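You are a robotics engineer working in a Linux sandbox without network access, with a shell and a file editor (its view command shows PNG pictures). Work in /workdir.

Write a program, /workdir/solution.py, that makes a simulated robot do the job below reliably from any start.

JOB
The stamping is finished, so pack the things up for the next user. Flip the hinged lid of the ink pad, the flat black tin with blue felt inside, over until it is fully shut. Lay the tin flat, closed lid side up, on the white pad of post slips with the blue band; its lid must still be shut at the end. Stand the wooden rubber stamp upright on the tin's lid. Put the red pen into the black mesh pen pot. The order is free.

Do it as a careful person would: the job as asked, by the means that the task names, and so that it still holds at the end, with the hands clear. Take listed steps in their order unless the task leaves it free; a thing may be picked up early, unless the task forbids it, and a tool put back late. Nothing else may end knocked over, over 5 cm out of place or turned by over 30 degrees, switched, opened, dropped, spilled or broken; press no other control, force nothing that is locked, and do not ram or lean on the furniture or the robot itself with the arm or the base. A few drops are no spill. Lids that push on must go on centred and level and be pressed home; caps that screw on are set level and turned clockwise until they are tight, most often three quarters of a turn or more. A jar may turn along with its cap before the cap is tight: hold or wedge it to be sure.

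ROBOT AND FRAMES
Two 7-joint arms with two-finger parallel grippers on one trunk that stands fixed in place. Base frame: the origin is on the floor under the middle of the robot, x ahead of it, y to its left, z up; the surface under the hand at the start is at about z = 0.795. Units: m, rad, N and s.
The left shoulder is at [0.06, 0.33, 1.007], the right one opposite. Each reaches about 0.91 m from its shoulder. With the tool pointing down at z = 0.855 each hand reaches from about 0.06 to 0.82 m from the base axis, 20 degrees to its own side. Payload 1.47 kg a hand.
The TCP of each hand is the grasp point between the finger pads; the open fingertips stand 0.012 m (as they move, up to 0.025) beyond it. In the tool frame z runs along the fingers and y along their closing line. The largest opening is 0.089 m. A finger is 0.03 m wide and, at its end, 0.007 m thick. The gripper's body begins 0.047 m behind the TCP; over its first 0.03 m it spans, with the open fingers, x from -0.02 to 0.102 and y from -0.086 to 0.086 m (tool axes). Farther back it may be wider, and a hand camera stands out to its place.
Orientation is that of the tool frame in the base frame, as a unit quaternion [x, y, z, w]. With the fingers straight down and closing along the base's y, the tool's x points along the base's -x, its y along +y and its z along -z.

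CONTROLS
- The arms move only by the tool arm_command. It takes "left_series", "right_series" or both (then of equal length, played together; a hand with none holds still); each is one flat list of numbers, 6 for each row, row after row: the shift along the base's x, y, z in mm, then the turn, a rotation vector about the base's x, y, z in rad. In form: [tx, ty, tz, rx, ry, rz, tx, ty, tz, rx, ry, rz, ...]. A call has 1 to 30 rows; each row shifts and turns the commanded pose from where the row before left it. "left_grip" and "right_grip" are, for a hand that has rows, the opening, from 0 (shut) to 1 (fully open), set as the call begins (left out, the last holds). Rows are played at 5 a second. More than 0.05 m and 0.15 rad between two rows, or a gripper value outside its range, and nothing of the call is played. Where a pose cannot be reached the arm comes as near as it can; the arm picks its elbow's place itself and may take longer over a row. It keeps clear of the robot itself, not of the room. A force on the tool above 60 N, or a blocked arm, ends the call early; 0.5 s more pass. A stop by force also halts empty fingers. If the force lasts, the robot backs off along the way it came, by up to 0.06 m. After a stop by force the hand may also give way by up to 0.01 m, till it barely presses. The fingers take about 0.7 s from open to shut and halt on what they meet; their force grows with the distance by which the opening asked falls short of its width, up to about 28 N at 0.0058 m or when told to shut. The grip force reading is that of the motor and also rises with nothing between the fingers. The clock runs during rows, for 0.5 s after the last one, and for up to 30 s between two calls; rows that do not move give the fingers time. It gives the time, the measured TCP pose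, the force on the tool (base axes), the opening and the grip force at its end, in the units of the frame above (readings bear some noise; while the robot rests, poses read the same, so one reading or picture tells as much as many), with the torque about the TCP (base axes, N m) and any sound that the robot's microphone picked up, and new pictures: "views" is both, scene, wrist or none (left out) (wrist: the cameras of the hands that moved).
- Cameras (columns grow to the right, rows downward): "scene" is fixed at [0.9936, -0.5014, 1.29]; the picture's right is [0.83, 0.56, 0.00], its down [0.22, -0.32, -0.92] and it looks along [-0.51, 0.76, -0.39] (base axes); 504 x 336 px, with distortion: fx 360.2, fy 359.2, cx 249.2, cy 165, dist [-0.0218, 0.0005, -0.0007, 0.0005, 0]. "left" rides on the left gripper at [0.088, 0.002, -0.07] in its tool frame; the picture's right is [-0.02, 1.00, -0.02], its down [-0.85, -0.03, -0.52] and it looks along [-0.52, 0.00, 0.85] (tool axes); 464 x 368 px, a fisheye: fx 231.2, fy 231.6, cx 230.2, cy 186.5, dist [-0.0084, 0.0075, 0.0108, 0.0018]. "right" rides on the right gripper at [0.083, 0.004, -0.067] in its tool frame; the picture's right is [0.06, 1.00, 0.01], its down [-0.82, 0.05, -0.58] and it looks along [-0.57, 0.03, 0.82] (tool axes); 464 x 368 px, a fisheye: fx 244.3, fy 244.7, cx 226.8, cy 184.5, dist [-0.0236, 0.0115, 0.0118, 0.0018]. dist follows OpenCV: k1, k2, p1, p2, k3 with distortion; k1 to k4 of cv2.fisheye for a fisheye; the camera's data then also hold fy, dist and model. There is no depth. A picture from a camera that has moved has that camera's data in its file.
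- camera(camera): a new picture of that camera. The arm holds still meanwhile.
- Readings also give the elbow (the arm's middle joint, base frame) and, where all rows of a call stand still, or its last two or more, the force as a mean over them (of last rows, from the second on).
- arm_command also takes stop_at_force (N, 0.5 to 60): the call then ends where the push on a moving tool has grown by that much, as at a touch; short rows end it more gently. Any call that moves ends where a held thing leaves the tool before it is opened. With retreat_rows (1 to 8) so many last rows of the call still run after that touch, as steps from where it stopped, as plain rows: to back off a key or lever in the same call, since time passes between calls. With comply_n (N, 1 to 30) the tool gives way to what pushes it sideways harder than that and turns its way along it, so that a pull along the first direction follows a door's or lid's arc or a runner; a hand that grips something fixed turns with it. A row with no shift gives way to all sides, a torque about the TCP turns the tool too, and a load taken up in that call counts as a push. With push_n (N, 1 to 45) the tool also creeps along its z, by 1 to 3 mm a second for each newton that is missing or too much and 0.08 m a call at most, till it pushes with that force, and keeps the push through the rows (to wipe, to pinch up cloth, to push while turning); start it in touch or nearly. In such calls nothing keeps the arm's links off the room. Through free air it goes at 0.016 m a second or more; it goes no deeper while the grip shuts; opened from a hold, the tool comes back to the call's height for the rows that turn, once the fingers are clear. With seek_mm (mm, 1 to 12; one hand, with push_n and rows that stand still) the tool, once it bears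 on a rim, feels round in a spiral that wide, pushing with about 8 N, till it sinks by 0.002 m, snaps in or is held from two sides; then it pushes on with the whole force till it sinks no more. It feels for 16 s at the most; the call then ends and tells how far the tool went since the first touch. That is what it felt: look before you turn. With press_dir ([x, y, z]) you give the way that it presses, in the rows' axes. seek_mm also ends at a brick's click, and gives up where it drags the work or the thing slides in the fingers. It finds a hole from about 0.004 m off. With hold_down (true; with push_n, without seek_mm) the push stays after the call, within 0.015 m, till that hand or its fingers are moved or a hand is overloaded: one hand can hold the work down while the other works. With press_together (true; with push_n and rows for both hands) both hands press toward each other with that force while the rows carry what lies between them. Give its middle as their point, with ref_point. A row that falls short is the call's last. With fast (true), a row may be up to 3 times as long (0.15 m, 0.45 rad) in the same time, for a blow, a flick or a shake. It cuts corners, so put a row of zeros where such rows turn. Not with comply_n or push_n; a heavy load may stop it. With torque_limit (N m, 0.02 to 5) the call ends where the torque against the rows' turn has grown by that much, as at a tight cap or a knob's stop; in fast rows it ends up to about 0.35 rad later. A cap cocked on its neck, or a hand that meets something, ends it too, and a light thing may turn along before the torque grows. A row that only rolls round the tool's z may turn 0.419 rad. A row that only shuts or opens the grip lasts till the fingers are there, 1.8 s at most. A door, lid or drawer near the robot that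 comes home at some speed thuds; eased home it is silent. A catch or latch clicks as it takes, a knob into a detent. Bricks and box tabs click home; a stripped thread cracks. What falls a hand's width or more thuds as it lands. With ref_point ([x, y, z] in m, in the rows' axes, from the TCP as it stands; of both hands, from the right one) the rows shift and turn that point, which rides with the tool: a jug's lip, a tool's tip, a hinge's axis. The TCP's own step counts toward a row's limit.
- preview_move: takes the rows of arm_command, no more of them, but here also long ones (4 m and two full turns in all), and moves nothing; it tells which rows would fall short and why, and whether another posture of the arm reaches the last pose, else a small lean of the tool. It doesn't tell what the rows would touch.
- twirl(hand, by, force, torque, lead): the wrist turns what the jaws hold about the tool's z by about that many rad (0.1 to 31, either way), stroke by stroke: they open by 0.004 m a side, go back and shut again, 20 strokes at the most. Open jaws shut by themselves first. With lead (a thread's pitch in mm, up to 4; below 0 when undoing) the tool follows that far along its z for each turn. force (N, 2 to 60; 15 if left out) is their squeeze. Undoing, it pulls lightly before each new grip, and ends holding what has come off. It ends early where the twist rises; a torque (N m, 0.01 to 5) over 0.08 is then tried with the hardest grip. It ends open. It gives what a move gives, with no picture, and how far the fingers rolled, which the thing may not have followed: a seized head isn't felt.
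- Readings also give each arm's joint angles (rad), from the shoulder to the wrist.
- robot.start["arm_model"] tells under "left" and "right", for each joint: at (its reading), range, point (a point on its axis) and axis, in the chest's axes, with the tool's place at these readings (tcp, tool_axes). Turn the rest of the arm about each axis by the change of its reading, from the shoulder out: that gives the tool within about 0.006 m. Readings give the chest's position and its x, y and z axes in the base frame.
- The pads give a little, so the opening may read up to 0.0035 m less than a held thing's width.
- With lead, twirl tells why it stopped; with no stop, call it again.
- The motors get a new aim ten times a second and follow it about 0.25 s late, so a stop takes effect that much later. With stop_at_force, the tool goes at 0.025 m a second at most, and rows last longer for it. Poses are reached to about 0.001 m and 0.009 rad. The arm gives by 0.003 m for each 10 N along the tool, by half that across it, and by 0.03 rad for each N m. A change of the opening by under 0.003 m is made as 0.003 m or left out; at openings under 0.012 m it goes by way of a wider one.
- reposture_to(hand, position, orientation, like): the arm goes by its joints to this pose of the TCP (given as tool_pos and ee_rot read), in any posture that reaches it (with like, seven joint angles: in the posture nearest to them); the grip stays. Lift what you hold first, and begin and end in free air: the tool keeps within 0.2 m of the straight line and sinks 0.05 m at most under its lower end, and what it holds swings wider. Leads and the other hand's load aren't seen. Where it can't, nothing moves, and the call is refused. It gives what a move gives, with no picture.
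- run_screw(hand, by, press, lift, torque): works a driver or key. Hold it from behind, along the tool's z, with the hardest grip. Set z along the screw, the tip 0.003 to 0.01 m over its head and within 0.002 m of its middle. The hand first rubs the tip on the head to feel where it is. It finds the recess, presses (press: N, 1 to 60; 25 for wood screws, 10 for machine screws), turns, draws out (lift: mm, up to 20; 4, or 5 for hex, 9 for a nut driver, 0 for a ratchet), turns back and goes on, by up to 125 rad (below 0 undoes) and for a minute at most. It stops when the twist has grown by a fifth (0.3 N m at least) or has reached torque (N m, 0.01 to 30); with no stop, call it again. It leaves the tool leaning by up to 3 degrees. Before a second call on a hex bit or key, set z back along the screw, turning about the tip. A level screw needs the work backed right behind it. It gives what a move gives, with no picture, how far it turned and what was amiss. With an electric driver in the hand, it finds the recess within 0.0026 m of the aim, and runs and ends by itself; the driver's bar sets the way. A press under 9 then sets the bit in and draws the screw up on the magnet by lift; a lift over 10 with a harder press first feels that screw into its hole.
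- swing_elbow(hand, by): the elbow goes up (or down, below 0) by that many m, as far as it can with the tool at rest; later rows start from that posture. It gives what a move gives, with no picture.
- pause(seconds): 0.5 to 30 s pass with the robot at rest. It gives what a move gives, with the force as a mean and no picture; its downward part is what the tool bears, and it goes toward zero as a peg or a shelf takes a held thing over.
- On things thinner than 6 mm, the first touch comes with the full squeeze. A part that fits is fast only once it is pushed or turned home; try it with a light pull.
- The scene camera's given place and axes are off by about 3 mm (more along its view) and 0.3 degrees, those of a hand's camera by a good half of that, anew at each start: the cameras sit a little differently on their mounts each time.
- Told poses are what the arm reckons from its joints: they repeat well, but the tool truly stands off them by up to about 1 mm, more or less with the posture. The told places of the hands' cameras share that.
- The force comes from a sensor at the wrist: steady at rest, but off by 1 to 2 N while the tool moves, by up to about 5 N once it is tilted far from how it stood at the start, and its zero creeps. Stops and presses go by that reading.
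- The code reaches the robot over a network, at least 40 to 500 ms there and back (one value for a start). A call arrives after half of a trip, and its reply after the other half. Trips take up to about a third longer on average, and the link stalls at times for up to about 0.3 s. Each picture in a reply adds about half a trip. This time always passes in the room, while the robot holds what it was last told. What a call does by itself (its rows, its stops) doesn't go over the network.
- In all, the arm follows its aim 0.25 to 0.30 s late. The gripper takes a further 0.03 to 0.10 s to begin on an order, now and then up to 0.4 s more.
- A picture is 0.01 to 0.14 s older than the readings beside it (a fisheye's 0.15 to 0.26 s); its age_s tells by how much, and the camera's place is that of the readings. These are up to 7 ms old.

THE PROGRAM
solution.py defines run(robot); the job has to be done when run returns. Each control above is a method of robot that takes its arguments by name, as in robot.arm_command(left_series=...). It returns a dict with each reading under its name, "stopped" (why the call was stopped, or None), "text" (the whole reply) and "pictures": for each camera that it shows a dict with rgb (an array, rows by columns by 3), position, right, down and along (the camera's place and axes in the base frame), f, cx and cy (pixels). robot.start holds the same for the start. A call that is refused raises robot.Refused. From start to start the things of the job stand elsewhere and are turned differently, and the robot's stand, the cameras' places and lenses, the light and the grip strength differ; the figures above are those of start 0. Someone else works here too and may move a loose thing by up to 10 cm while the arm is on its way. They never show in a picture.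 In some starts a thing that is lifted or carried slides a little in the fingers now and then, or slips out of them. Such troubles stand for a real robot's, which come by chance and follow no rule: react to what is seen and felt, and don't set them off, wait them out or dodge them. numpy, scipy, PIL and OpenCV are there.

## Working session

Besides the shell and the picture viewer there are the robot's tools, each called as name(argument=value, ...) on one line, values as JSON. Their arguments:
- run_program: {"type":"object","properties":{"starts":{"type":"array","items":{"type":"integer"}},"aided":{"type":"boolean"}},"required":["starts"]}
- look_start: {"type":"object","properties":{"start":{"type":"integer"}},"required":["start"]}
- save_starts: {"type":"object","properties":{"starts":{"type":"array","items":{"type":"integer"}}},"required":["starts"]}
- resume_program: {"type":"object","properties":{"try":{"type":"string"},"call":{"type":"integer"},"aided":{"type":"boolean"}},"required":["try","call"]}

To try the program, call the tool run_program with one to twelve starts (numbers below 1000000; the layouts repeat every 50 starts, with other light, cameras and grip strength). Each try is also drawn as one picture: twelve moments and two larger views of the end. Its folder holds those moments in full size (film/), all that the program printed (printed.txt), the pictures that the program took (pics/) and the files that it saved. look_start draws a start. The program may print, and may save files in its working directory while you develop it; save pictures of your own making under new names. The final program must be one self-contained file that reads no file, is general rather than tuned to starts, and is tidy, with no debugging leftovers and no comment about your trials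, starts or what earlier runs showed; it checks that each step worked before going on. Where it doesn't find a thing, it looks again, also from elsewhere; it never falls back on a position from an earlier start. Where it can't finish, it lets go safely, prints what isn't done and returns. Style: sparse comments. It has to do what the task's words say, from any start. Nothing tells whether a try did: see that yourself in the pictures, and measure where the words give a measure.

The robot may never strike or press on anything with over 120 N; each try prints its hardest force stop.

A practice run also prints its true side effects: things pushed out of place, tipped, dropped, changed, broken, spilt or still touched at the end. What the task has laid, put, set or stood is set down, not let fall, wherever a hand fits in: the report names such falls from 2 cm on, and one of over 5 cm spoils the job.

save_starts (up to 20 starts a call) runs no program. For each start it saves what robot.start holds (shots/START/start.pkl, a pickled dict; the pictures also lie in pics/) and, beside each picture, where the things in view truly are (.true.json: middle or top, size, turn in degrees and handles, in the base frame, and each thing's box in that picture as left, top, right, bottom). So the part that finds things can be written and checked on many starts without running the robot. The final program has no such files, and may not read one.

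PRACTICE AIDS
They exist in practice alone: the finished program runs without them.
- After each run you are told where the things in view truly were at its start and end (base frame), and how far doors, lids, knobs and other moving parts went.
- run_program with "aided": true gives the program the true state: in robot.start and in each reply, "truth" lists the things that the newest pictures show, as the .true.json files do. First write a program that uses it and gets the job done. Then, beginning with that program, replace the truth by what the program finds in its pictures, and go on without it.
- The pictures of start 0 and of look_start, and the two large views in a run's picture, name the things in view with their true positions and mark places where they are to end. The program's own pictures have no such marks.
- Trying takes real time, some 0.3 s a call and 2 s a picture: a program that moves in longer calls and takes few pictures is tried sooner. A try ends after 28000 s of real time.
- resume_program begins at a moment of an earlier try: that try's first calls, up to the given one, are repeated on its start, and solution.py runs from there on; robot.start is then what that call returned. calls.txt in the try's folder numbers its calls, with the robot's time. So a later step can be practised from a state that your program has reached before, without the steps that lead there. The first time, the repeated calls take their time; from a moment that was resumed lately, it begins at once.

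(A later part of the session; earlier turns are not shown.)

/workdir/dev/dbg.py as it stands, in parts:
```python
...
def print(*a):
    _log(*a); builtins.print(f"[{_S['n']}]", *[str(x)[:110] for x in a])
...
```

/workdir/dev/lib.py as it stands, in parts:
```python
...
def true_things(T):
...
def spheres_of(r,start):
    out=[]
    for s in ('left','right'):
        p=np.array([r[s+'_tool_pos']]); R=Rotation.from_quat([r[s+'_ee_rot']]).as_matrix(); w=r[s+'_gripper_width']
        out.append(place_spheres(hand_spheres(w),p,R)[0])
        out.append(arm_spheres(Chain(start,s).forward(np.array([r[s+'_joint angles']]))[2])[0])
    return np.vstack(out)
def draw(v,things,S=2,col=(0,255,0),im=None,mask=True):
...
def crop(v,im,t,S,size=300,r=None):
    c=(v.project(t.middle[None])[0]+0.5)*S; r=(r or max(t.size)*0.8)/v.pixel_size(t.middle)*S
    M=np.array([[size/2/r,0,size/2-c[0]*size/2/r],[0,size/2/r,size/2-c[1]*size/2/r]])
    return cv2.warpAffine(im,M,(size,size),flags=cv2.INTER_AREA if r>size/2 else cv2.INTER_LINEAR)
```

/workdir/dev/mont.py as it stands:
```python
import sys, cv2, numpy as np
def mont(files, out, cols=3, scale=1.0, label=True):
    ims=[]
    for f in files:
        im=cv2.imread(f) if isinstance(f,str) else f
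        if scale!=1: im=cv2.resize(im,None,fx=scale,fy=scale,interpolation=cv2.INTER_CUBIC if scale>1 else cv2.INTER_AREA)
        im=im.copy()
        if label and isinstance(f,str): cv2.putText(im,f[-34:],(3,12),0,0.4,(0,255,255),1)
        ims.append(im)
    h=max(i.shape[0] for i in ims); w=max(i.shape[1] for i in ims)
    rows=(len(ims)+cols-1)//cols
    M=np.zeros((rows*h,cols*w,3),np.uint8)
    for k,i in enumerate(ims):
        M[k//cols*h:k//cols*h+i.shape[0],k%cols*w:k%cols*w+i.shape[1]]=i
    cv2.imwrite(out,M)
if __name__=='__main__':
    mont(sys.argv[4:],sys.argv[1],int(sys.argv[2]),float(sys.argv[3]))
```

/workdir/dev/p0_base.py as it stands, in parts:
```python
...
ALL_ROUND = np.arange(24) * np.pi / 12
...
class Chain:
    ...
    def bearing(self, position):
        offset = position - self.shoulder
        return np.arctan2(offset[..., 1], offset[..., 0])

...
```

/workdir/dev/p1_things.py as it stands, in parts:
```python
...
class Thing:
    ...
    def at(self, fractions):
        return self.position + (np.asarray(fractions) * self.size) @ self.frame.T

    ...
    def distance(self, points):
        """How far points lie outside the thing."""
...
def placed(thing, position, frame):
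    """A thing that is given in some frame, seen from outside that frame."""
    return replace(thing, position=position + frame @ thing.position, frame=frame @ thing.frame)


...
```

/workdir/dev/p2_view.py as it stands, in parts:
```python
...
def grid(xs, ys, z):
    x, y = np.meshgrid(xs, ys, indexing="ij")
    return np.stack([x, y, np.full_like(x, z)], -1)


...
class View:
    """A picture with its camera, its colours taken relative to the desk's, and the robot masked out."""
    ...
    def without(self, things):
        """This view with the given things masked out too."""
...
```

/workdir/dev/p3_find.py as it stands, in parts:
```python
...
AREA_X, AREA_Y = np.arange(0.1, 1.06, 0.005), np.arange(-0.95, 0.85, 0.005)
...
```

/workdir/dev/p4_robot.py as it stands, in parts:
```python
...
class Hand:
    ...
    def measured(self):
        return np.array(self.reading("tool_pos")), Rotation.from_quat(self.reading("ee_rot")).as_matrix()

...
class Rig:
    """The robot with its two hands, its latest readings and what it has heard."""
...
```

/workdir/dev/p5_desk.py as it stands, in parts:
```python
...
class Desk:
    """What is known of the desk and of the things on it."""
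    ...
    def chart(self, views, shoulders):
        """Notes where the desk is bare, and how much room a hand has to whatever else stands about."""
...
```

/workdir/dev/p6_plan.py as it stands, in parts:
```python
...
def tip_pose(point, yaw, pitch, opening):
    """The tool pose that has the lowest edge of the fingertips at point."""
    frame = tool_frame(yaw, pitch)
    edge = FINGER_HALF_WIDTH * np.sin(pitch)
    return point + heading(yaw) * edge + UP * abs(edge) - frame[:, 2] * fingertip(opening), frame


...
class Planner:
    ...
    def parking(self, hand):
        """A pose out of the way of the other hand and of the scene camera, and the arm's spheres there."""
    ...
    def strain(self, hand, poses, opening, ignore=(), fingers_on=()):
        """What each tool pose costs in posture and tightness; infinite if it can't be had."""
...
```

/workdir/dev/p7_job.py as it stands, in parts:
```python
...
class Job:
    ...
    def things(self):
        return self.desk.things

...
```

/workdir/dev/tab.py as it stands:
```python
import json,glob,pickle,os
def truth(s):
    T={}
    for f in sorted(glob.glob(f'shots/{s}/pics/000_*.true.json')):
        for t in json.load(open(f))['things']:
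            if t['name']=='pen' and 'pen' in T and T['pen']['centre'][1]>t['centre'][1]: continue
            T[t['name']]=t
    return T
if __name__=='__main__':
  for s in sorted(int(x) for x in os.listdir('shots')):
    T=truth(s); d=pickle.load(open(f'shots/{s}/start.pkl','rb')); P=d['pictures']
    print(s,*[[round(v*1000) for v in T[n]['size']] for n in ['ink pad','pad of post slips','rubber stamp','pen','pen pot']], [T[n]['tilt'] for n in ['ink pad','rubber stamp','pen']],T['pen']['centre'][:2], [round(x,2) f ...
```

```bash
            plan = self.planner.transfer(self.things[kind], self.goals(self.things[kind]))
            hand, grasp = plan.hand, plan.grasp
            self.make_way(hand)
            position, frame = tool_pose(grasp.load, self.things[kind])
            depth = self.things[kind].corners()[:, 2].max() - tip_height(position, frame, grasp.opening)
            self.travel(hand, position + UP * (depth + 0.075), frame, grasp.opening)
            if self.desk.follow(kind, self.look(hand)) > 0.02:
                continue
            position, frame = tool_pose(grasp.load, self.things[kind])
            hand.move(hand.line(position + UP * (depth + 0.015), frame))
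            if self.desk.follow(kind, self.look(hand)) < 0.01:
                return plan
            hand.rise(0.05)
        raise Setback(f"the {kind} doesn't stay where it was seen")

    def take(self, plan):
        hand, grasp, kind = plan.hand, plan.grasp, plan.goal.kind
        thing = self.things[kind]
        position, frame = tool_pose(grasp.load, thing)
        hand.move(hand.line(np.r_[position[:2], hand.position[2]], frame))
        spare = tip_height(position, frame, grasp.opening) - thing.corners()[:, 2].min()
        if spare > 0.02:
            blocked = hand.feel(position, 4.0, 0.005)
        else:
            above = hand.touch(position - UP * spare, 0.005)
            blocked = above is not None and above > 0.004
            hand.rise(spare if above is not None else spare + 0.005, step=0.004)
        if blocked:
            raise Setback(f"the fingers came down on something at the {kind}")
        hand.grip(0.0)
        hand.grip(None)
        if abs(hand.opening - thing.size[1]) > 0.004 + 0.07 * thing.size[1]:
            raise Setback(f"the fingers shut to {hand.opening * 1000:.0f} mm, which isn't the {kind}")
        self.set_down.discard(kind)
        hand.load = seen_from(self.things.pop(kind), hand.position, hand.frame)
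        hand.rise(0.03, step=0.01)

    def carry(self, plan):
        """Brings the load above its goal, following the goal if it is moved; gives the goal."""
        hand, goal = plan.hand, plan.goal
        for _ in range(6):
            position, frame = tool_pose(hand.load, goal)
            above = UP * 0.04
            if plan.final and goal.kind == "pen":
                tip = min(goal.at([[-0.5, 0, 0.5], [0.5, 0, 0.5]]), key=lambda end: end[2])
                above = self.things["pot"].at(UP) + UP * 0.025 - tip
            self.travel(hand, position + above, frame)
            if not plan.final or self.desk.follow(DESTINATION[goal.kind], self.look(hand, scene=True), 0.003) < 0.006:
                return goal
            goal = self.planner.best_pair(hand, [Grasp(hand.load, 0.0, 0.0)], self.goals(hand.held())).goal
            if goal is None:
                raise Setback(f"the {DESTINATION[hand.load.kind]} has gone out of this hand's reach")
        raise Setback(f"the {DESTINATION[goal.kind]} doesn't stay where it was seen")

    def put_down(self, hand, goal):
        above = hand.touch(tool_pose(hand.load, goal)[0], 0.012)
        if above is None or above > 0.03:
            hand.rise(0.04)
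            raise Setback(f"the {goal.kind} didn't come to rest where it should")
        self.let_go(hand, goal)

    def let_go(self, hand, thing):
        self.things[thing.kind], hand.load = thing, None
        hand.grip(release_opening(thing))
        hand.rise(0.03, step=0.006)
        hand.rise(0.06)

    def move_thing(self, kind):
        plan = self.reach_for(kind)
        self.take(plan)
        self.put_down(plan.hand, self.carry(plan))
        if plan.final:
            self.set_down.add(kind)

    def free_hands(self):
        """After a setback: sets down what is still held, opens the fingers and draws them up."""
        for hand in self.rig.hands:
            if hand.load is not None and hand.opening < 0.4 * hand.load.size[1]:
                thing, hand.load = hand.held(), None
                self.things[thing.kind] = thing.resting(thing.middle, rot(UP * thing.yaw), self.desk.height)
                self.latched &= thing.kind != "tin"
            elif hand.load is not None:
                stopovers = self.planner.stopovers(hand.held(), hand.chain.shoulder)
                plan = self.planner.best_pair(hand, [Grasp(hand.load, 0.0, 0.0)], stopovers)
                if plan.goal is None:
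                    raise Setback(f"there is no room to set the {hand.load.kind} down")
                self.put_down(hand, self.carry(replace(plan, final=False)))
            elif hand.position[2] < self.desk.height + 0.1:
                hand.grip(min(hand.opening + 0.03, FULL_OPENING))
                hand.rise(0.07)

    def undone(self):
        """The steps that the last survey doesn't show as done."""
        tin, pad, stamp, pen, pot = (None if kind in self.missing else self.things.get(kind) for kind in USUAL_SIZE)
        if tin and tin.lid > 0.2:
            self.latched = False
        done = {
            "lid": tin and self.latched,
            "tin": tin and pad and pad.covers(tin.middle, -0.025),
            "pen": pen and pot and pot.covers(pen.middle) and pen.middle[2] > self.desk.height + 0.03,
            "stamp": stamp and tin and stamp.upright and tin.covers(stamp.middle, -0.018),
        }
        return [step for step in STEPS if not (done[step] and (step == "lid" or step in self.set_down))]

    def next_step(self, failures):
        undone = self.undone()
        waits_for = {"tin": {"lid"}, "stamp": {"lid", "tin"}}
        needs = {"lid": {"tin"}, **{kind: {kind, base} for kind, base in DESTINATION.items()}}
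        ready = [step for step in undone if failures[step] < 6 and not needs[step] & set(self.missing)
                 and not waits_for.get(step, set()) & set(undone)]
        return min(ready, key=lambda step: failures[step] // 2, default=None)

    def work(self):
        failures = dict.fromkeys([*STEPS, None], 0)
        for _ in range(30):
            step = None
            try:
                self.free_hands()
                self.survey()
                if self.desk.height_error > 0.002 and self.things:
                    self.feel_desk()
                step = self.next_step(failures)
                if step is None:
                    break
                if step == "lid":
                    self.shut_lid()
                else:
                    self.move_thing(step)
            except Setback as setback:
                print(f"Setback: {setback}.")
                failures[step] += 1


def run(robot):
    job = Job(robot)
    job.work()
    for step in job.undone():
        print(f"Not done: {STEPS[step]}.")
E
python3 - <<'E'
from ed import sub
sub('p0_base.py','from dataclasses import dataclass, replace\n','from dataclasses import dataclass, replace\nfrom itertools import product\n','STRAIGHT_ELBOW = 0.5\n','TWO_WAYS = np.array([0.0, np.pi])\nALL_ROUND = np.arange(24) * np.pi / 12\nSTRAIGHT_ELBOW = 0.5\n')
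E
cat > dbg.py <<'E'


# ---- development instrumentation ----
import pickle, time, builtins, traceback
np.set_printoptions(precision=3, suppress=True, linewidth=200)
_LOG = open("log.txt", "w"); _REC = []; _S = {"truth": {}, "rig": None, "n": 0}
_NAMES = {'ink pad': 'tin', 'pad of post slips': 'pad', 'rubber stamp': 'stamp', 'pen': 'pen', 'pen pot': 'pot', 'ink pad lid': 'lid'}
def _log(*a):
    builtins.print(f"[{_S['n']} {_S['rig'].readings.get('clock') if _S['rig'] else 0}]", *a, file=_LOG, flush=True)
def print(*a):
    _log(*a); builtins.print(f"[{_S['n']}]", *[str(x)[:110] for x in a])
def _wrap(cls, name, after):
    f = getattr(cls, name)
    def g(self, *a, **k):
        t = time.process_time(); r = f(self, *a, **k); after(self, r, time.process_time() - t, *a, **k); return r
    setattr(cls, name, g)
def _call(self, r, dt, control, **k):
    _S["rig"] = self; _S["n"] += 1
    pens = [t for t in r.get("truth") or [] if t["name"] == "pen"]
    if r.get("pictures"):
        _S["truth"] = {_NAMES[t["name"]]: t for t in r.get("truth") or [] if t["name"] in _NAMES}
        if pens: _S["truth"]["pen"] = max(pens, key=lambda t: t["centre"][1])
        job = _S["job"]
        _REC.append(dict(n=_S["n"], reply=dict(r), things={k: vars(t).copy() for k, t in job.things.items()}, height=job.desk.height,
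                         loads={h.side: vars(h.load).copy() for h in self.hands if h.load is not None}, stack=[f.name for f in traceback.extract_stack()][5:]))
    if r.get("stopped") or r.get("heard"):
        _log("   stop:", str(r.get("stopped"))[:75], "heard:", r.get("heard"), [(r[h.side + "_tool_pos"]) for h in self.hands if h.side + "_series" in k])
def _desc(t):
    s = f"{t.kind} sc {t.score:.2f} at {t.middle} yaw {np.degrees(t.yaw):.0f} tilt {np.degrees(np.arccos(min(1, t.frame[2,2]))):.0f} size {(t.size*1000).round(1)}" + (f" lid {np.degrees(t.lid):.0f}" if t.kind == "tin" else "")
    T = _S["truth"].get(t.kind)
    if T: s += f" ERR {((t.middle - T['centre'])*1000).round()} yaw {np.degrees(wrap(t.yaw - np.radians(T['yaw']), np.pi)):.0f} tilt {T['tilt']}"
    return s
def _plan(self, p, dt, *a, **k):
    g = tool_pose(p.grasp.load, self.desk.things[p.goal.kind]); e = tool_pose(p.grasp.load, p.goal)
    _log(f"plan {p.goal.kind} {p.hand.side} final={p.final} cost {p.cost:.2f} (grasp {p.grasp.cost:.2f}) pitch {np.arcsin(g[1][2,0]):.2f}->{np.arcsin(e[1][2,0]):.2f} roll {p.hand.chain.roll(*g):.2f}->{p.hand.chain.roll(*e):.2f} to {p.goal.middle} {dt:.1f}s")
_wrap(Rig, "call", _call)
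_wrap(Desk, "find", lambda self, r, dt, *a, **k: _log(" find", _desc(r), f"{dt:.1f}s"))
_wrap(Desk, "pen_in_pot", lambda self, r, dt, *a, **k: _log(" in pot", r and _desc(r)))
_wrap(Desk, "set_height", lambda self, r, dt, *a, **k: _log("height", round(self.height, 4)))
_wrap(Planner, "transfer", _plan)
_wrap(Hand, "touch", lambda self, r, dt, *a, **k: _log("touch", self.side, r if r is None else round(r * 1000, 1), "q", self.reading("joint angles")))
_wrap(Hand, "grip", lambda self, r, dt, *a, **k: _log("grip", self.side, a, self.opening))
_wrap(Job, "next_step", lambda self, r, dt, *a, **k: _log("STEP", r, "missing", self.missing))
if hasattr(Job, "check_load"): _wrap(Job, "check_load", lambda self, r, dt, hand, *a, **k: _log(" load", r, _desc(hand.held()), hand.opening))
_wrap(Job, "__init__", lambda self, r, dt, *a, **k: _S.update(job=self))
_run = run
def run(robot):
    t0 = time.time()
    try:
        _run(robot)
    finally:
        pickle.dump((dict(robot.start), _REC), open("rec.pkl", "wb"))
        _log("real", round(time.time() - t0), "cpu", round(time.process_time()))
E
cat > build.sh <<'E'
cd /workdir; cat dev/p[0-9]_*.py > solution.py; [ "$1" = final ] || cat dev/dbg.py >> solution.py; python3 -c "import ast;ast.parse(open('solution.py').read())"; wc -l solution.py
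E
sh build.sh; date
```

```text
1524 solution.py
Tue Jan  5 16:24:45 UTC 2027
```

run_program(starts=[1], aided=true)

```text
start 1: the program ran to its end; ended at 222 s after 98 calls; force stops 0; side effects: none; picture: runs/006_start1/film.png
truly, at the start (base frame, m): ink pad lid middle [0.45, -0.217, 0.766], turned to 80.0 degrees (shut 0.0, open 179.0); ink pad middle [0.462, -0.183, 0.729], turned 161.0 degrees; pad of post slips middle [0.699, -0.208, 0.727], turned 64.0 degrees; rubber stamp middle [0.461, 0.044, 0.76], turned 168.0 degrees; pen middle [0.663, 0.254, 0.727], turned 12.0 degrees; pen pot middle [0.761, -0.05, 0.771], turned 39.0 degrees
truly, at the end (base frame, m): ink pad lid middle [0.7, -0.207, 0.745], turned to -0.0 degrees (shut 0.0, open 179.0); ink pad middle [0.7, -0.207, 0.738], turned 64.0 degrees; pad of post slips middle [0.699, -0.208, 0.727], turned 64.0 degrees; rubber stamp middle [0.701, -0.211, 0.784], turned -116.0 degrees; pen middle [0.763, -0.056, 0.784], turned -55.0 degrees; pen pot middle [0.761, -0.05, 0.771], turned 39.0 degrees
truly, parts that move: ink pad lid turns from 0 (shut) to 179 (open) degrees: 80 at the start, -0 to 80 on the way, -0 at the end; cable flap turns from 0 (shut) to 105 (open) degrees: 101 at the start, 101 to 101 on the way, 101 at the end; stapler arm turns from 0 (shut) to 9 (open) degrees: -0 at the start, -0 to -0 on the way, -0 at the end
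```

```bash
cd /workdir; d=$(ls -d runs/* | tail -1); grep -v "force on the tool changed" $d/log.txt | cut -c1-190 | head -90
```

```text
[3 8.9]  find stamp sc 0.92 at [0.46  0.044 0.762] yaw -11 tilt 0 size [60.1 29.3 77.8] ERR [-1.  0.  2.] yaw 1 tilt 0 0.6s
[3 8.9]  find tin sc 0.95 at [ 0.461 -0.183  0.736] yaw 161 tilt 0 size [105.7  70.7  13.7] lid 79 ERR [-1. -0.  7.] yaw 0 tilt 0 2.4s
[3 8.9]  find pad sc 0.97 at [ 0.7   -0.205  0.729] yaw 64 tilt 0 size [144.3 102.1   9.1] ERR [1. 3. 2.] yaw -0 tilt 0 0.9s
[3 8.9]  find pot sc 0.89 at [ 0.759 -0.048  0.774] yaw 5 tilt 0 size [81.1 81.1 94. ] ERR [-2.  2.  3.] yaw -34 tilt 0 0.2s
[3 8.9]  find pen sc 0.91 at [0.665 0.255 0.733] yaw 12 tilt 0 size [144.2  10.   10.3] ERR [2. 1. 6.] yaw 0 tilt 0 0.6s
[3 8.9] height 0.7272
[8 30.7] touch right -4.3 q [0.435, 1.065, 0.232, 1.068, -0.237, 1.035, 0.105]
[9 32.1] height 0.7228
[9 32.1] STEP lid missing []
[12 44.3]  find tin sc 0.85 at [ 0.462 -0.187  0.73 ] yaw 161 tilt 0 size [105.7  71.7  13.8] lid 77 ERR [ 0. -4.  1.] yaw 0 tilt 0 0.0s
[18 56.4]  find tin sc 0.98 at [ 0.461 -0.185  0.731] yaw 161 tilt 0 size [108.6  73.3  14.1] lid 0 ERR [-1. -2.  2.] yaw 0 tilt 0 0.0s
[22 63.1] touch left 3.6 q [0.581, 0.883, 0.419, 1.401, -0.403, 0.937, 0.218]
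[27 76.4]  find stamp sc 0.92 at [0.46  0.044 0.762] yaw -11 tilt 0 size [60. 29. 78.] ERR [-1.  0.  2.] yaw 1 tilt 0 0.0s
[27 76.4]  find tin sc 0.99 at [ 0.461 -0.186  0.73 ] yaw 161 tilt 0 size [105.7  70.6  13.7] lid 0 ERR [-1. -1.  1.] yaw 0 tilt 0 0.0s
[27 76.4]  find pad sc 0.95 at [ 0.7   -0.206  0.728] yaw 64 tilt 0 size [144.6 102.2   9.1] ERR [1. 2. 1.] yaw -0 tilt 0 0.0s
[27 76.4]  find pot sc 0.89 at [ 0.76  -0.049  0.77 ] yaw 6 tilt 0 size [81.6 81.6 94.5] ERR [-1.  1. -1.] yaw -33 tilt 0 0.0s
[27 76.4]  find pen sc 0.89 at [0.665 0.256 0.728] yaw 12 tilt 0 size [144.7  10.   10.3] ERR [2. 2. 1.] yaw 0 tilt 0 0.0s
[27 76.4] STEP tin missing []
[27 76.4] plan tin right final=True cost 0.49 (grasp 0.03) pitch 0.00->0.00 roll -0.67->-2.22 to [ 0.7   -0.206  0.739] 0.3s
[30 84.5]  find tin sc 1.00 at [ 0.463 -0.184  0.731] yaw 161 tilt 0 size [107.5  70.6  13.8] lid 0 ERR [1. 1. 2.] yaw 0 tilt 0 0.0s
[32 86.8]  find tin sc 0.94 at [ 0.462 -0.184  0.731] yaw 161 tilt 0 size [108.4  71.2  13.9] lid 0 ERR [-0.  1.  2.] yaw 0 tilt 0 0.0s
[36 92.8] touch right -1.1 q [0.072, 0.346, 0.253, 2.403, -0.22, 0.41, 0.833]
[38 95.3] grip right (0.0,) 0.0703
[39 96.2] grip right (None,) 0.0703
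[42 103.0]  find pad sc 0.87 at [ 0.7   -0.208  0.728] yaw 64 tilt 0 size [146.1 102.9   9.2] ERR [1. 0. 1.] yaw 0 tilt 0 0.0s
[45 110.0] touch right 0.1 q [0.227, 0.892, -0.049, 1.351, 0.049, 0.902, 2.19]
[46 111.0] grip right (0.089,) 0.0884
[51 124.6]  find stamp sc 0.91 at [0.46  0.044 0.762] yaw -10 tilt 0 size [60.2 28.8 78.5] ERR [-1.  0.  2.] yaw 2 tilt 0 0.0s
[51 124.6]  find tin sc 1.00 at [ 0.702 -0.206  0.739] yaw 64 tilt 0 size [105.1  68.6  13.4] lid 0 ERR [2. 1. 1.] yaw -0 tilt 0 0.0s
[51 124.6]  find pad sc 0.97 at [ 0.7   -0.206  0.728] yaw 64 tilt 0 size [144.3 102.5   9.2] ERR [1. 2. 1.] yaw -0 tilt 0 0.0s
[51 124.6]  find pot sc 0.90 at [ 0.76  -0.049  0.771] yaw 6 tilt 0 size [81.5 81.5 94.3] ERR [-1.  1. -0.] yaw -33 tilt 0 0.0s
[51 124.6]  find pen sc 0.92 at [0.665 0.256 0.728] yaw 12 tilt 0 size [144.4   9.9  10.3] ERR [2. 2. 1.] yaw 0 tilt 0 0.0s
[51 124.6] STEP pen missing []
[51 124.6] plan pen left final=True cost 1.32 (grasp 0.32) pitch 0.00->1.37 roll 0.31->-0.29 to [ 0.764 -0.053  0.798] 0.2s
[54 132.7]  find pen sc 0.87 at [0.666 0.256 0.728] yaw 12 tilt 0 size [141.6   9.7  10.1] ERR [3. 2. 1.] yaw 0 tilt 0 0.0s
[56 135.0]  find pen sc 0.80 at [0.663 0.255 0.728] yaw 12 tilt 0 size [138.9   9.5   9.9] ERR [-0.  1.  1.] yaw 0 tilt 0 0.0s
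[60 140.7] touch left -0.0 q [0.054, 0.897, 0.063, 1.353, -0.054, 0.902, 0.337]
[62 142.7] grip left (0.0,) 0.0092
[63 143.5] grip left (None,) 0.0092
[66 150.4]  find pot sc 0.73 at [ 0.76  -0.049  0.769] yaw 5 tilt 0 size [78.4 78.4 90.9] ERR [-1.  1. -2.] yaw -34 tilt 0 0.0s
[69 161.8] touch left -3.3 q [-0.206, 1.485, 1.03, 1.466, -0.445, -0.492, -0.812]
[70 163.0] grip left (np.float64(0.037893769609167904),) 0.038
[76 176.5]  find stamp sc 0.92 at [0.46  0.044 0.762] yaw -10 tilt 0 size [60.1 28.5 78.5] ERR [-1.  0.  2.] yaw 2 tilt 0 0.0s
[76 176.5]  find tin sc 1.00 at [ 0.702 -0.207  0.739] yaw 64 tilt 0 size [105.3  68.2  13.3] lid 0 ERR [2. 0. 1.] yaw -0 tilt 0 0.0s
[76 176.5]  find pad sc 0.98 at [ 0.7   -0.206  0.728] yaw 64 tilt 0 size [144.3 102.6   9.2] ERR [1. 2. 1.] yaw -0 tilt 0 0.0s
[76 176.5]  find pot sc 0.88 at [ 0.76  -0.048  0.771] yaw 4 tilt 0 size [81.4 81.4 94.6] ERR [-1.  2.  0.] yaw -35 tilt 0 0.0s
[76 176.5]  find pen sc 0.53 at [ 0.763 -0.054  0.798] yaw -56 tilt 79 size [145.7  10.   10.3] ERR [ 0.  2. 14.] yaw -1 tilt 97 1.0s
[76 176.5]  in pot pen sc 0.45 at [ 0.76  -0.048  0.796] yaw 0 tilt 90 size [144.4   9.9  10.3] ERR [-3.  8. 12.] yaw 55 tilt 97
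[76 176.5] STEP stamp missing []
[76 176.5] plan stamp right final=True cost 0.09 (grasp 0.05) pitch 0.00->0.00 roll -0.93->0.92 to [ 0.702 -0.207  0.785] 0.4s
[79 186.2]  find stamp sc 0.97 at [0.464 0.045 0.763] yaw -11 tilt 0 size [61.3 29.9 80.3] ERR [3. 1. 3.] yaw 1 tilt 0 0.0s
[81 188.3]  find stamp sc 0.99 at [0.465 0.044 0.763] yaw -12 tilt 0 size [60.8 30.7 79.6] ERR [ 4. -0.  3.] yaw 0 tilt 0 0.0s
[84 193.3] grip right (0.0,) 0.0304
[85 194.1] grip right (None,) 0.0304
[88 201.0]  find tin sc 0.99 at [ 0.701 -0.206  0.74 ] yaw 64 tilt 0 size [106.7  70.3  13.5] lid 0 ERR [1. 1. 2.] yaw 0 tilt 0 0.0s
[91 208.2] touch right 1.8 q [-0.096, 0.845, 0.426, 1.306, -0.36, 1.07, -0.74]
[92 209.2] grip right (np.float64(0.05653893653188327),) 0.0567
[98 222.0]  find stamp sc 0.82 at [ 0.702 -0.21   0.786] yaw 66 tilt 0 size [60.2 28.6 78.4] ERR [1. 1. 2.] yaw 2 tilt 0 0.0s
[98 222.0]  find tin sc 1.00 at [ 0.701 -0.207  0.741] yaw 64 tilt 0 size [105.3  68.6  13.3] lid 0 ERR [1. 0. 3.] yaw -0 tilt 0 0.0s
[98 222.0]  find pad sc 0.96 at [ 0.7   -0.207  0.728] yaw 64 tilt 0 size [144.4 102.6   9.2] ERR [1. 1. 1.] yaw -0 tilt 0 0.0s
[98 222.0]  find pot sc 0.88 at [ 0.76  -0.049  0.772] yaw 7 tilt 0 size [81.  81.  94.9] ERR [-1.  1.  1.] yaw -32 tilt 0 0.0s
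[98 222.0]  find pen sc 0.38 at [ 0.803 -0.111  0.728] yaw -55 tilt 0 size [146.7  10.1  10.4] ERR [ 40. -55. -56.] yaw 0 tilt 97 0.9s
[98 222.0]  in pot pen sc 0.45 at [ 0.76  -0.049  0.796] yaw 0 tilt 90 size [144.4   9.9  10.3] ERR [-3.  7. 12.] yaw 55 tilt 97
[98 222.0] STEP None missing []
[98 222.0] real 204 cpu 12
```

View /workdir/runs/006_start1/film.png

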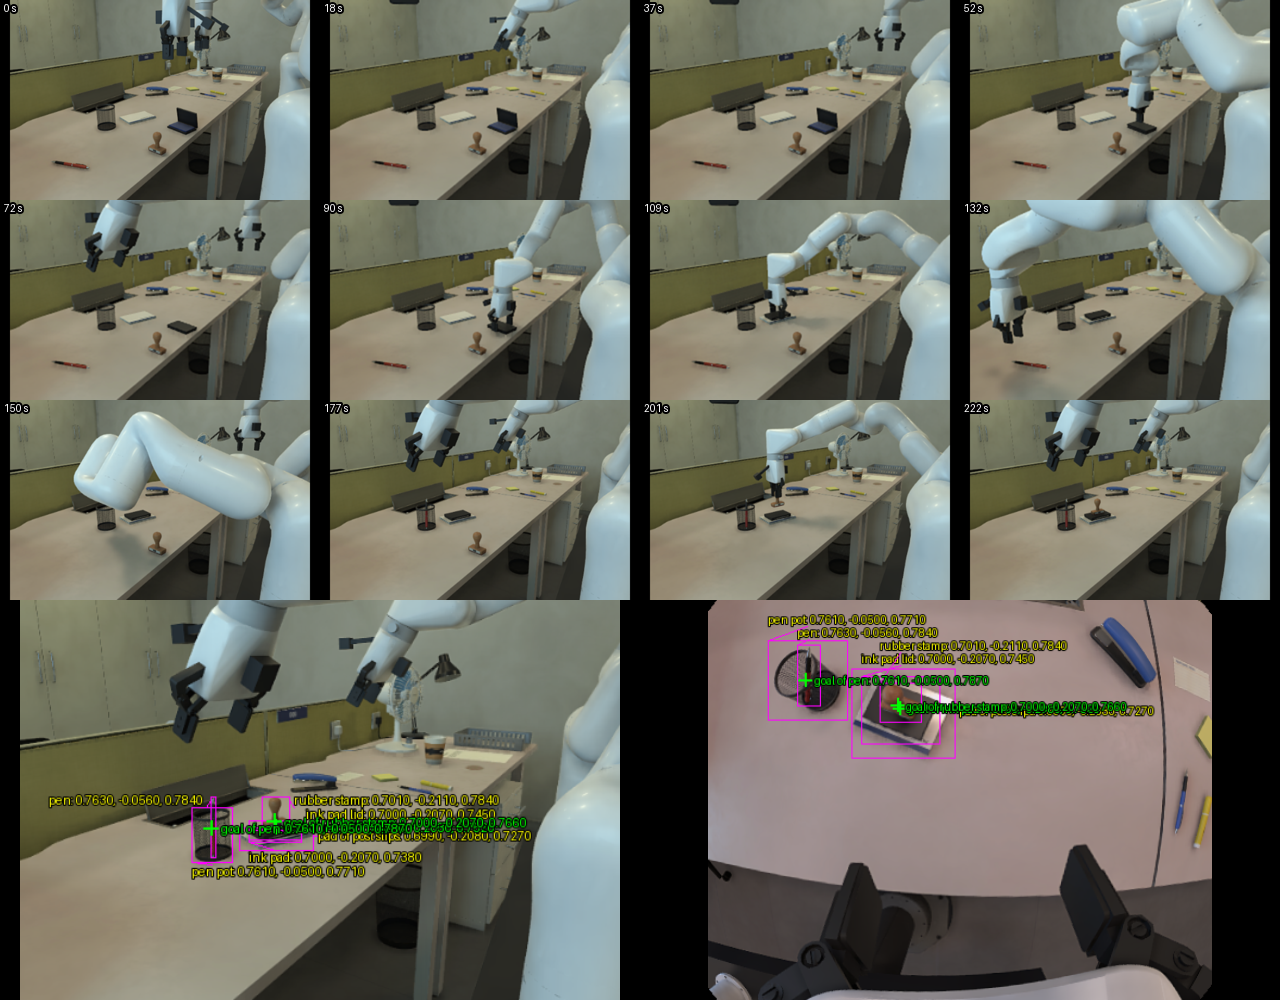

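```bash
cd /workdir; wc -l dev/p[0-9]*; cat >> dev/lib.py <<'E'
class FakeRobot:
    class Refused(Exception): pass
    def __init__(s,start): s.start=start
def load_run(d):
    if not os.path.isdir(d): d=glob.glob(f'/workdir/runs/{d}')[-1]
    return pickle.load(open(d+'/rec.pkl','rb'))
def views_of(start,e,height=None):
    r=e['reply']; sp=spheres_of(r,start)
    loads=[placed(Thing(**l),np.array(r[s+'_tool_pos']),Rotation.from_quat(r[s+'_ee_rot']).as_matrix()) for s,l in e['loads'].items()]
    return [View(p,sp,height or e['height']).without(loads) for p in r['pictures'].values()]
def state_at(start,rec,i):
    rig=Rig(FakeRobot(start)); e=rec[i]; rig.readings=e['reply']
    for h in rig.hands: h.position,h.frame=h.measured()
    desk=Desk(e['height']); desk.things={k:Thing(**t) for k,t in rec[1]['things'].items()}
    desk.chart(views_of(start,rec[0],e['height']),[h.chain.shoulder for h in rig.hands])
    desk.things={k:Thing(**t) for k,t in e['things'].items()}
    return rig,desk,Planner(rig,desk)
def chart_img(desk):
    im=np.zeros(desk.bare.shape+(3,),np.uint8); im[desk.room>0]=(90,60,0); im[desk.bare]=(200,200,200)
    P=grid(AREA_X,AREA_Y,desk.height+0.004)
    for t in desk.things.values(): im[t.distance(P)<0.002]=(0,0,255)
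    return im[::-1,::-1].copy()
E
cat > dev/t5.py <<'E'
exec(open('dev/lib.py').read())
st,rec=load_run('006_*')
rig,desk,pl=state_at(st,rec,2)
cv2.imwrite('view/a.png',cv2.resize(chart_img(desk),None,fx=2,fy=2))
for h in rig.hands:
    p=desk.things['tin'].at([0,-0.3,1]); print(pl.parking(h)[0])
    print(pl.strain(h,[tip_pose(p,h.chain.bearing(p)+y,0,0) for y in ALL_ROUND[::3]],0,fingers_on=['tin']))
E
python3 dev/t5.py
```

```text
  104 dev/p0_base.py
  180 dev/p1_things.py
  165 dev/p2_view.py
  235 dev/p3_find.py
  136 dev/p4_robot.py
  122 dev/p5_desk.py
  222 dev/p6_plan.py
  307 dev/p7_job.py
 1471 total
[ 0.2689 -0.5452  1.0428]
[0.     0.0393 0.0819 0.6064    inf 0.6065 0.0819 0.0393]
[0.2689 0.5452 1.1728]
[0.     0.0393 0.0819 0.6066    inf 0.6065 0.0819 0.0393]
```

View /workdir/view/a.png

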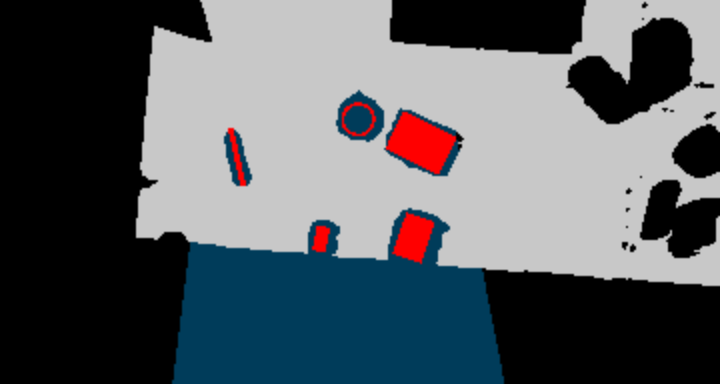

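```bash
cd /workdir; cat > dev/t6.py <<'E'
exec(open('dev/lib.py').read())
st,rec=load_run('006_*')
ims=[]
for e in rec:
    if e['n'] in (56,66,76,98):
        print(e['n'],[t for t in e['reply']['truth'] if t['name']=='pen' and t['centre'][1]>-0.3])
        T=true_things(e['reply']['truth'])
        for p in e['reply']['pictures'].values():
            v=View(p,[],e['height'])
            if e['n']==56: ims.append(crop(v,draw(v,[T['pen']],3),T['pen'],3,400,0.08))
            elif e['n']==66 and v.fisheye: ims.append(draw(v,[],1)[:,32:432])
            elif e['n']==76: ims.append(crop(v,draw(v,[],3),T['pot'],3,400,0.1))
mont(ims,'view/a.png',5)
E
python3 dev/t6.py; grep -A8 "find pot sc 0.73" runs/006*/log.txt | cut -c1-170
```

```text
56 [{'name': 'pen', 'centre': [0.663, 0.254, 0.727], 'size': [0.14, 0.012, 0.01], 'yaw': 12.0, 'tilt': 0, 'foot_top_z': [0.722, 0.732]}]
66 [{'name': 'pen', 'centre': [0.771, -0.061, 0.914], 'size': [0.14, 0.012, 0.01], 'yaw': -45.0, 'tilt': 79, 'foot_top_z': [0.844, 0.983]}]
76 [{'name': 'pen', 'centre': [0.763, -0.056, 0.784], 'size': [0.14, 0.012, 0.01], 'yaw': -55.0, 'tilt': 97, 'foot_top_z': [0.723, 0.845]}]
98 [{'name': 'pen', 'centre': [0.763, -0.056, 0.784], 'size': [0.14, 0.012, 0.01], 'yaw': -55.0, 'tilt': 97, 'foot_top_z': [0.723, 0.845]}]
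[66 150.4]  find pot sc 0.73 at [ 0.76  -0.049  0.769] yaw 5 tilt 0 size [78.4 78.4 90.9] ERR [-1.  1. -2.] yaw -34 tilt 0 0.0s
[68 160.3]    stop: stopped in row 17 (left hand): the force on the tool changed by as much as  heard: None [[0.7577, -0.0466, 0.8437]]
[69 161.8]    stop: stopped in row 4 (left hand): the force on the tool changed by as much as w heard: None [[0.7572, -0.0461, 0.8437]]
[69 161.8] touch left -3.3 q [-0.206, 1.485, 1.03, 1.466, -0.445, -0.492, -0.812]
[70 163.0] grip left (np.float64(0.037893769609167904),) 0.038
[76 176.5]  find stamp sc 0.92 at [0.46  0.044 0.762] yaw -10 tilt 0 size [60.1 28.5 78.5] ERR [-1.  0.  2.] yaw 2 tilt 0 0.0s
[76 176.5]  find tin sc 1.00 at [ 0.702 -0.207  0.739] yaw 64 tilt 0 size [105.3  68.2  13.3] lid 0 ERR [2. 0. 1.] yaw -0 tilt 0 0.0s
[76 176.5]  find pad sc 0.98 at [ 0.7   -0.206  0.728] yaw 64 tilt 0 size [144.3 102.6   9.2] ERR [1. 2. 1.] yaw -0 tilt 0 0.0s
[76 176.5]  find pot sc 0.88 at [ 0.76  -0.048  0.771] yaw 4 tilt 0 size [81.4 81.4 94.6] ERR [-1.  2.  0.] yaw -35 tilt 0 0.0s
```

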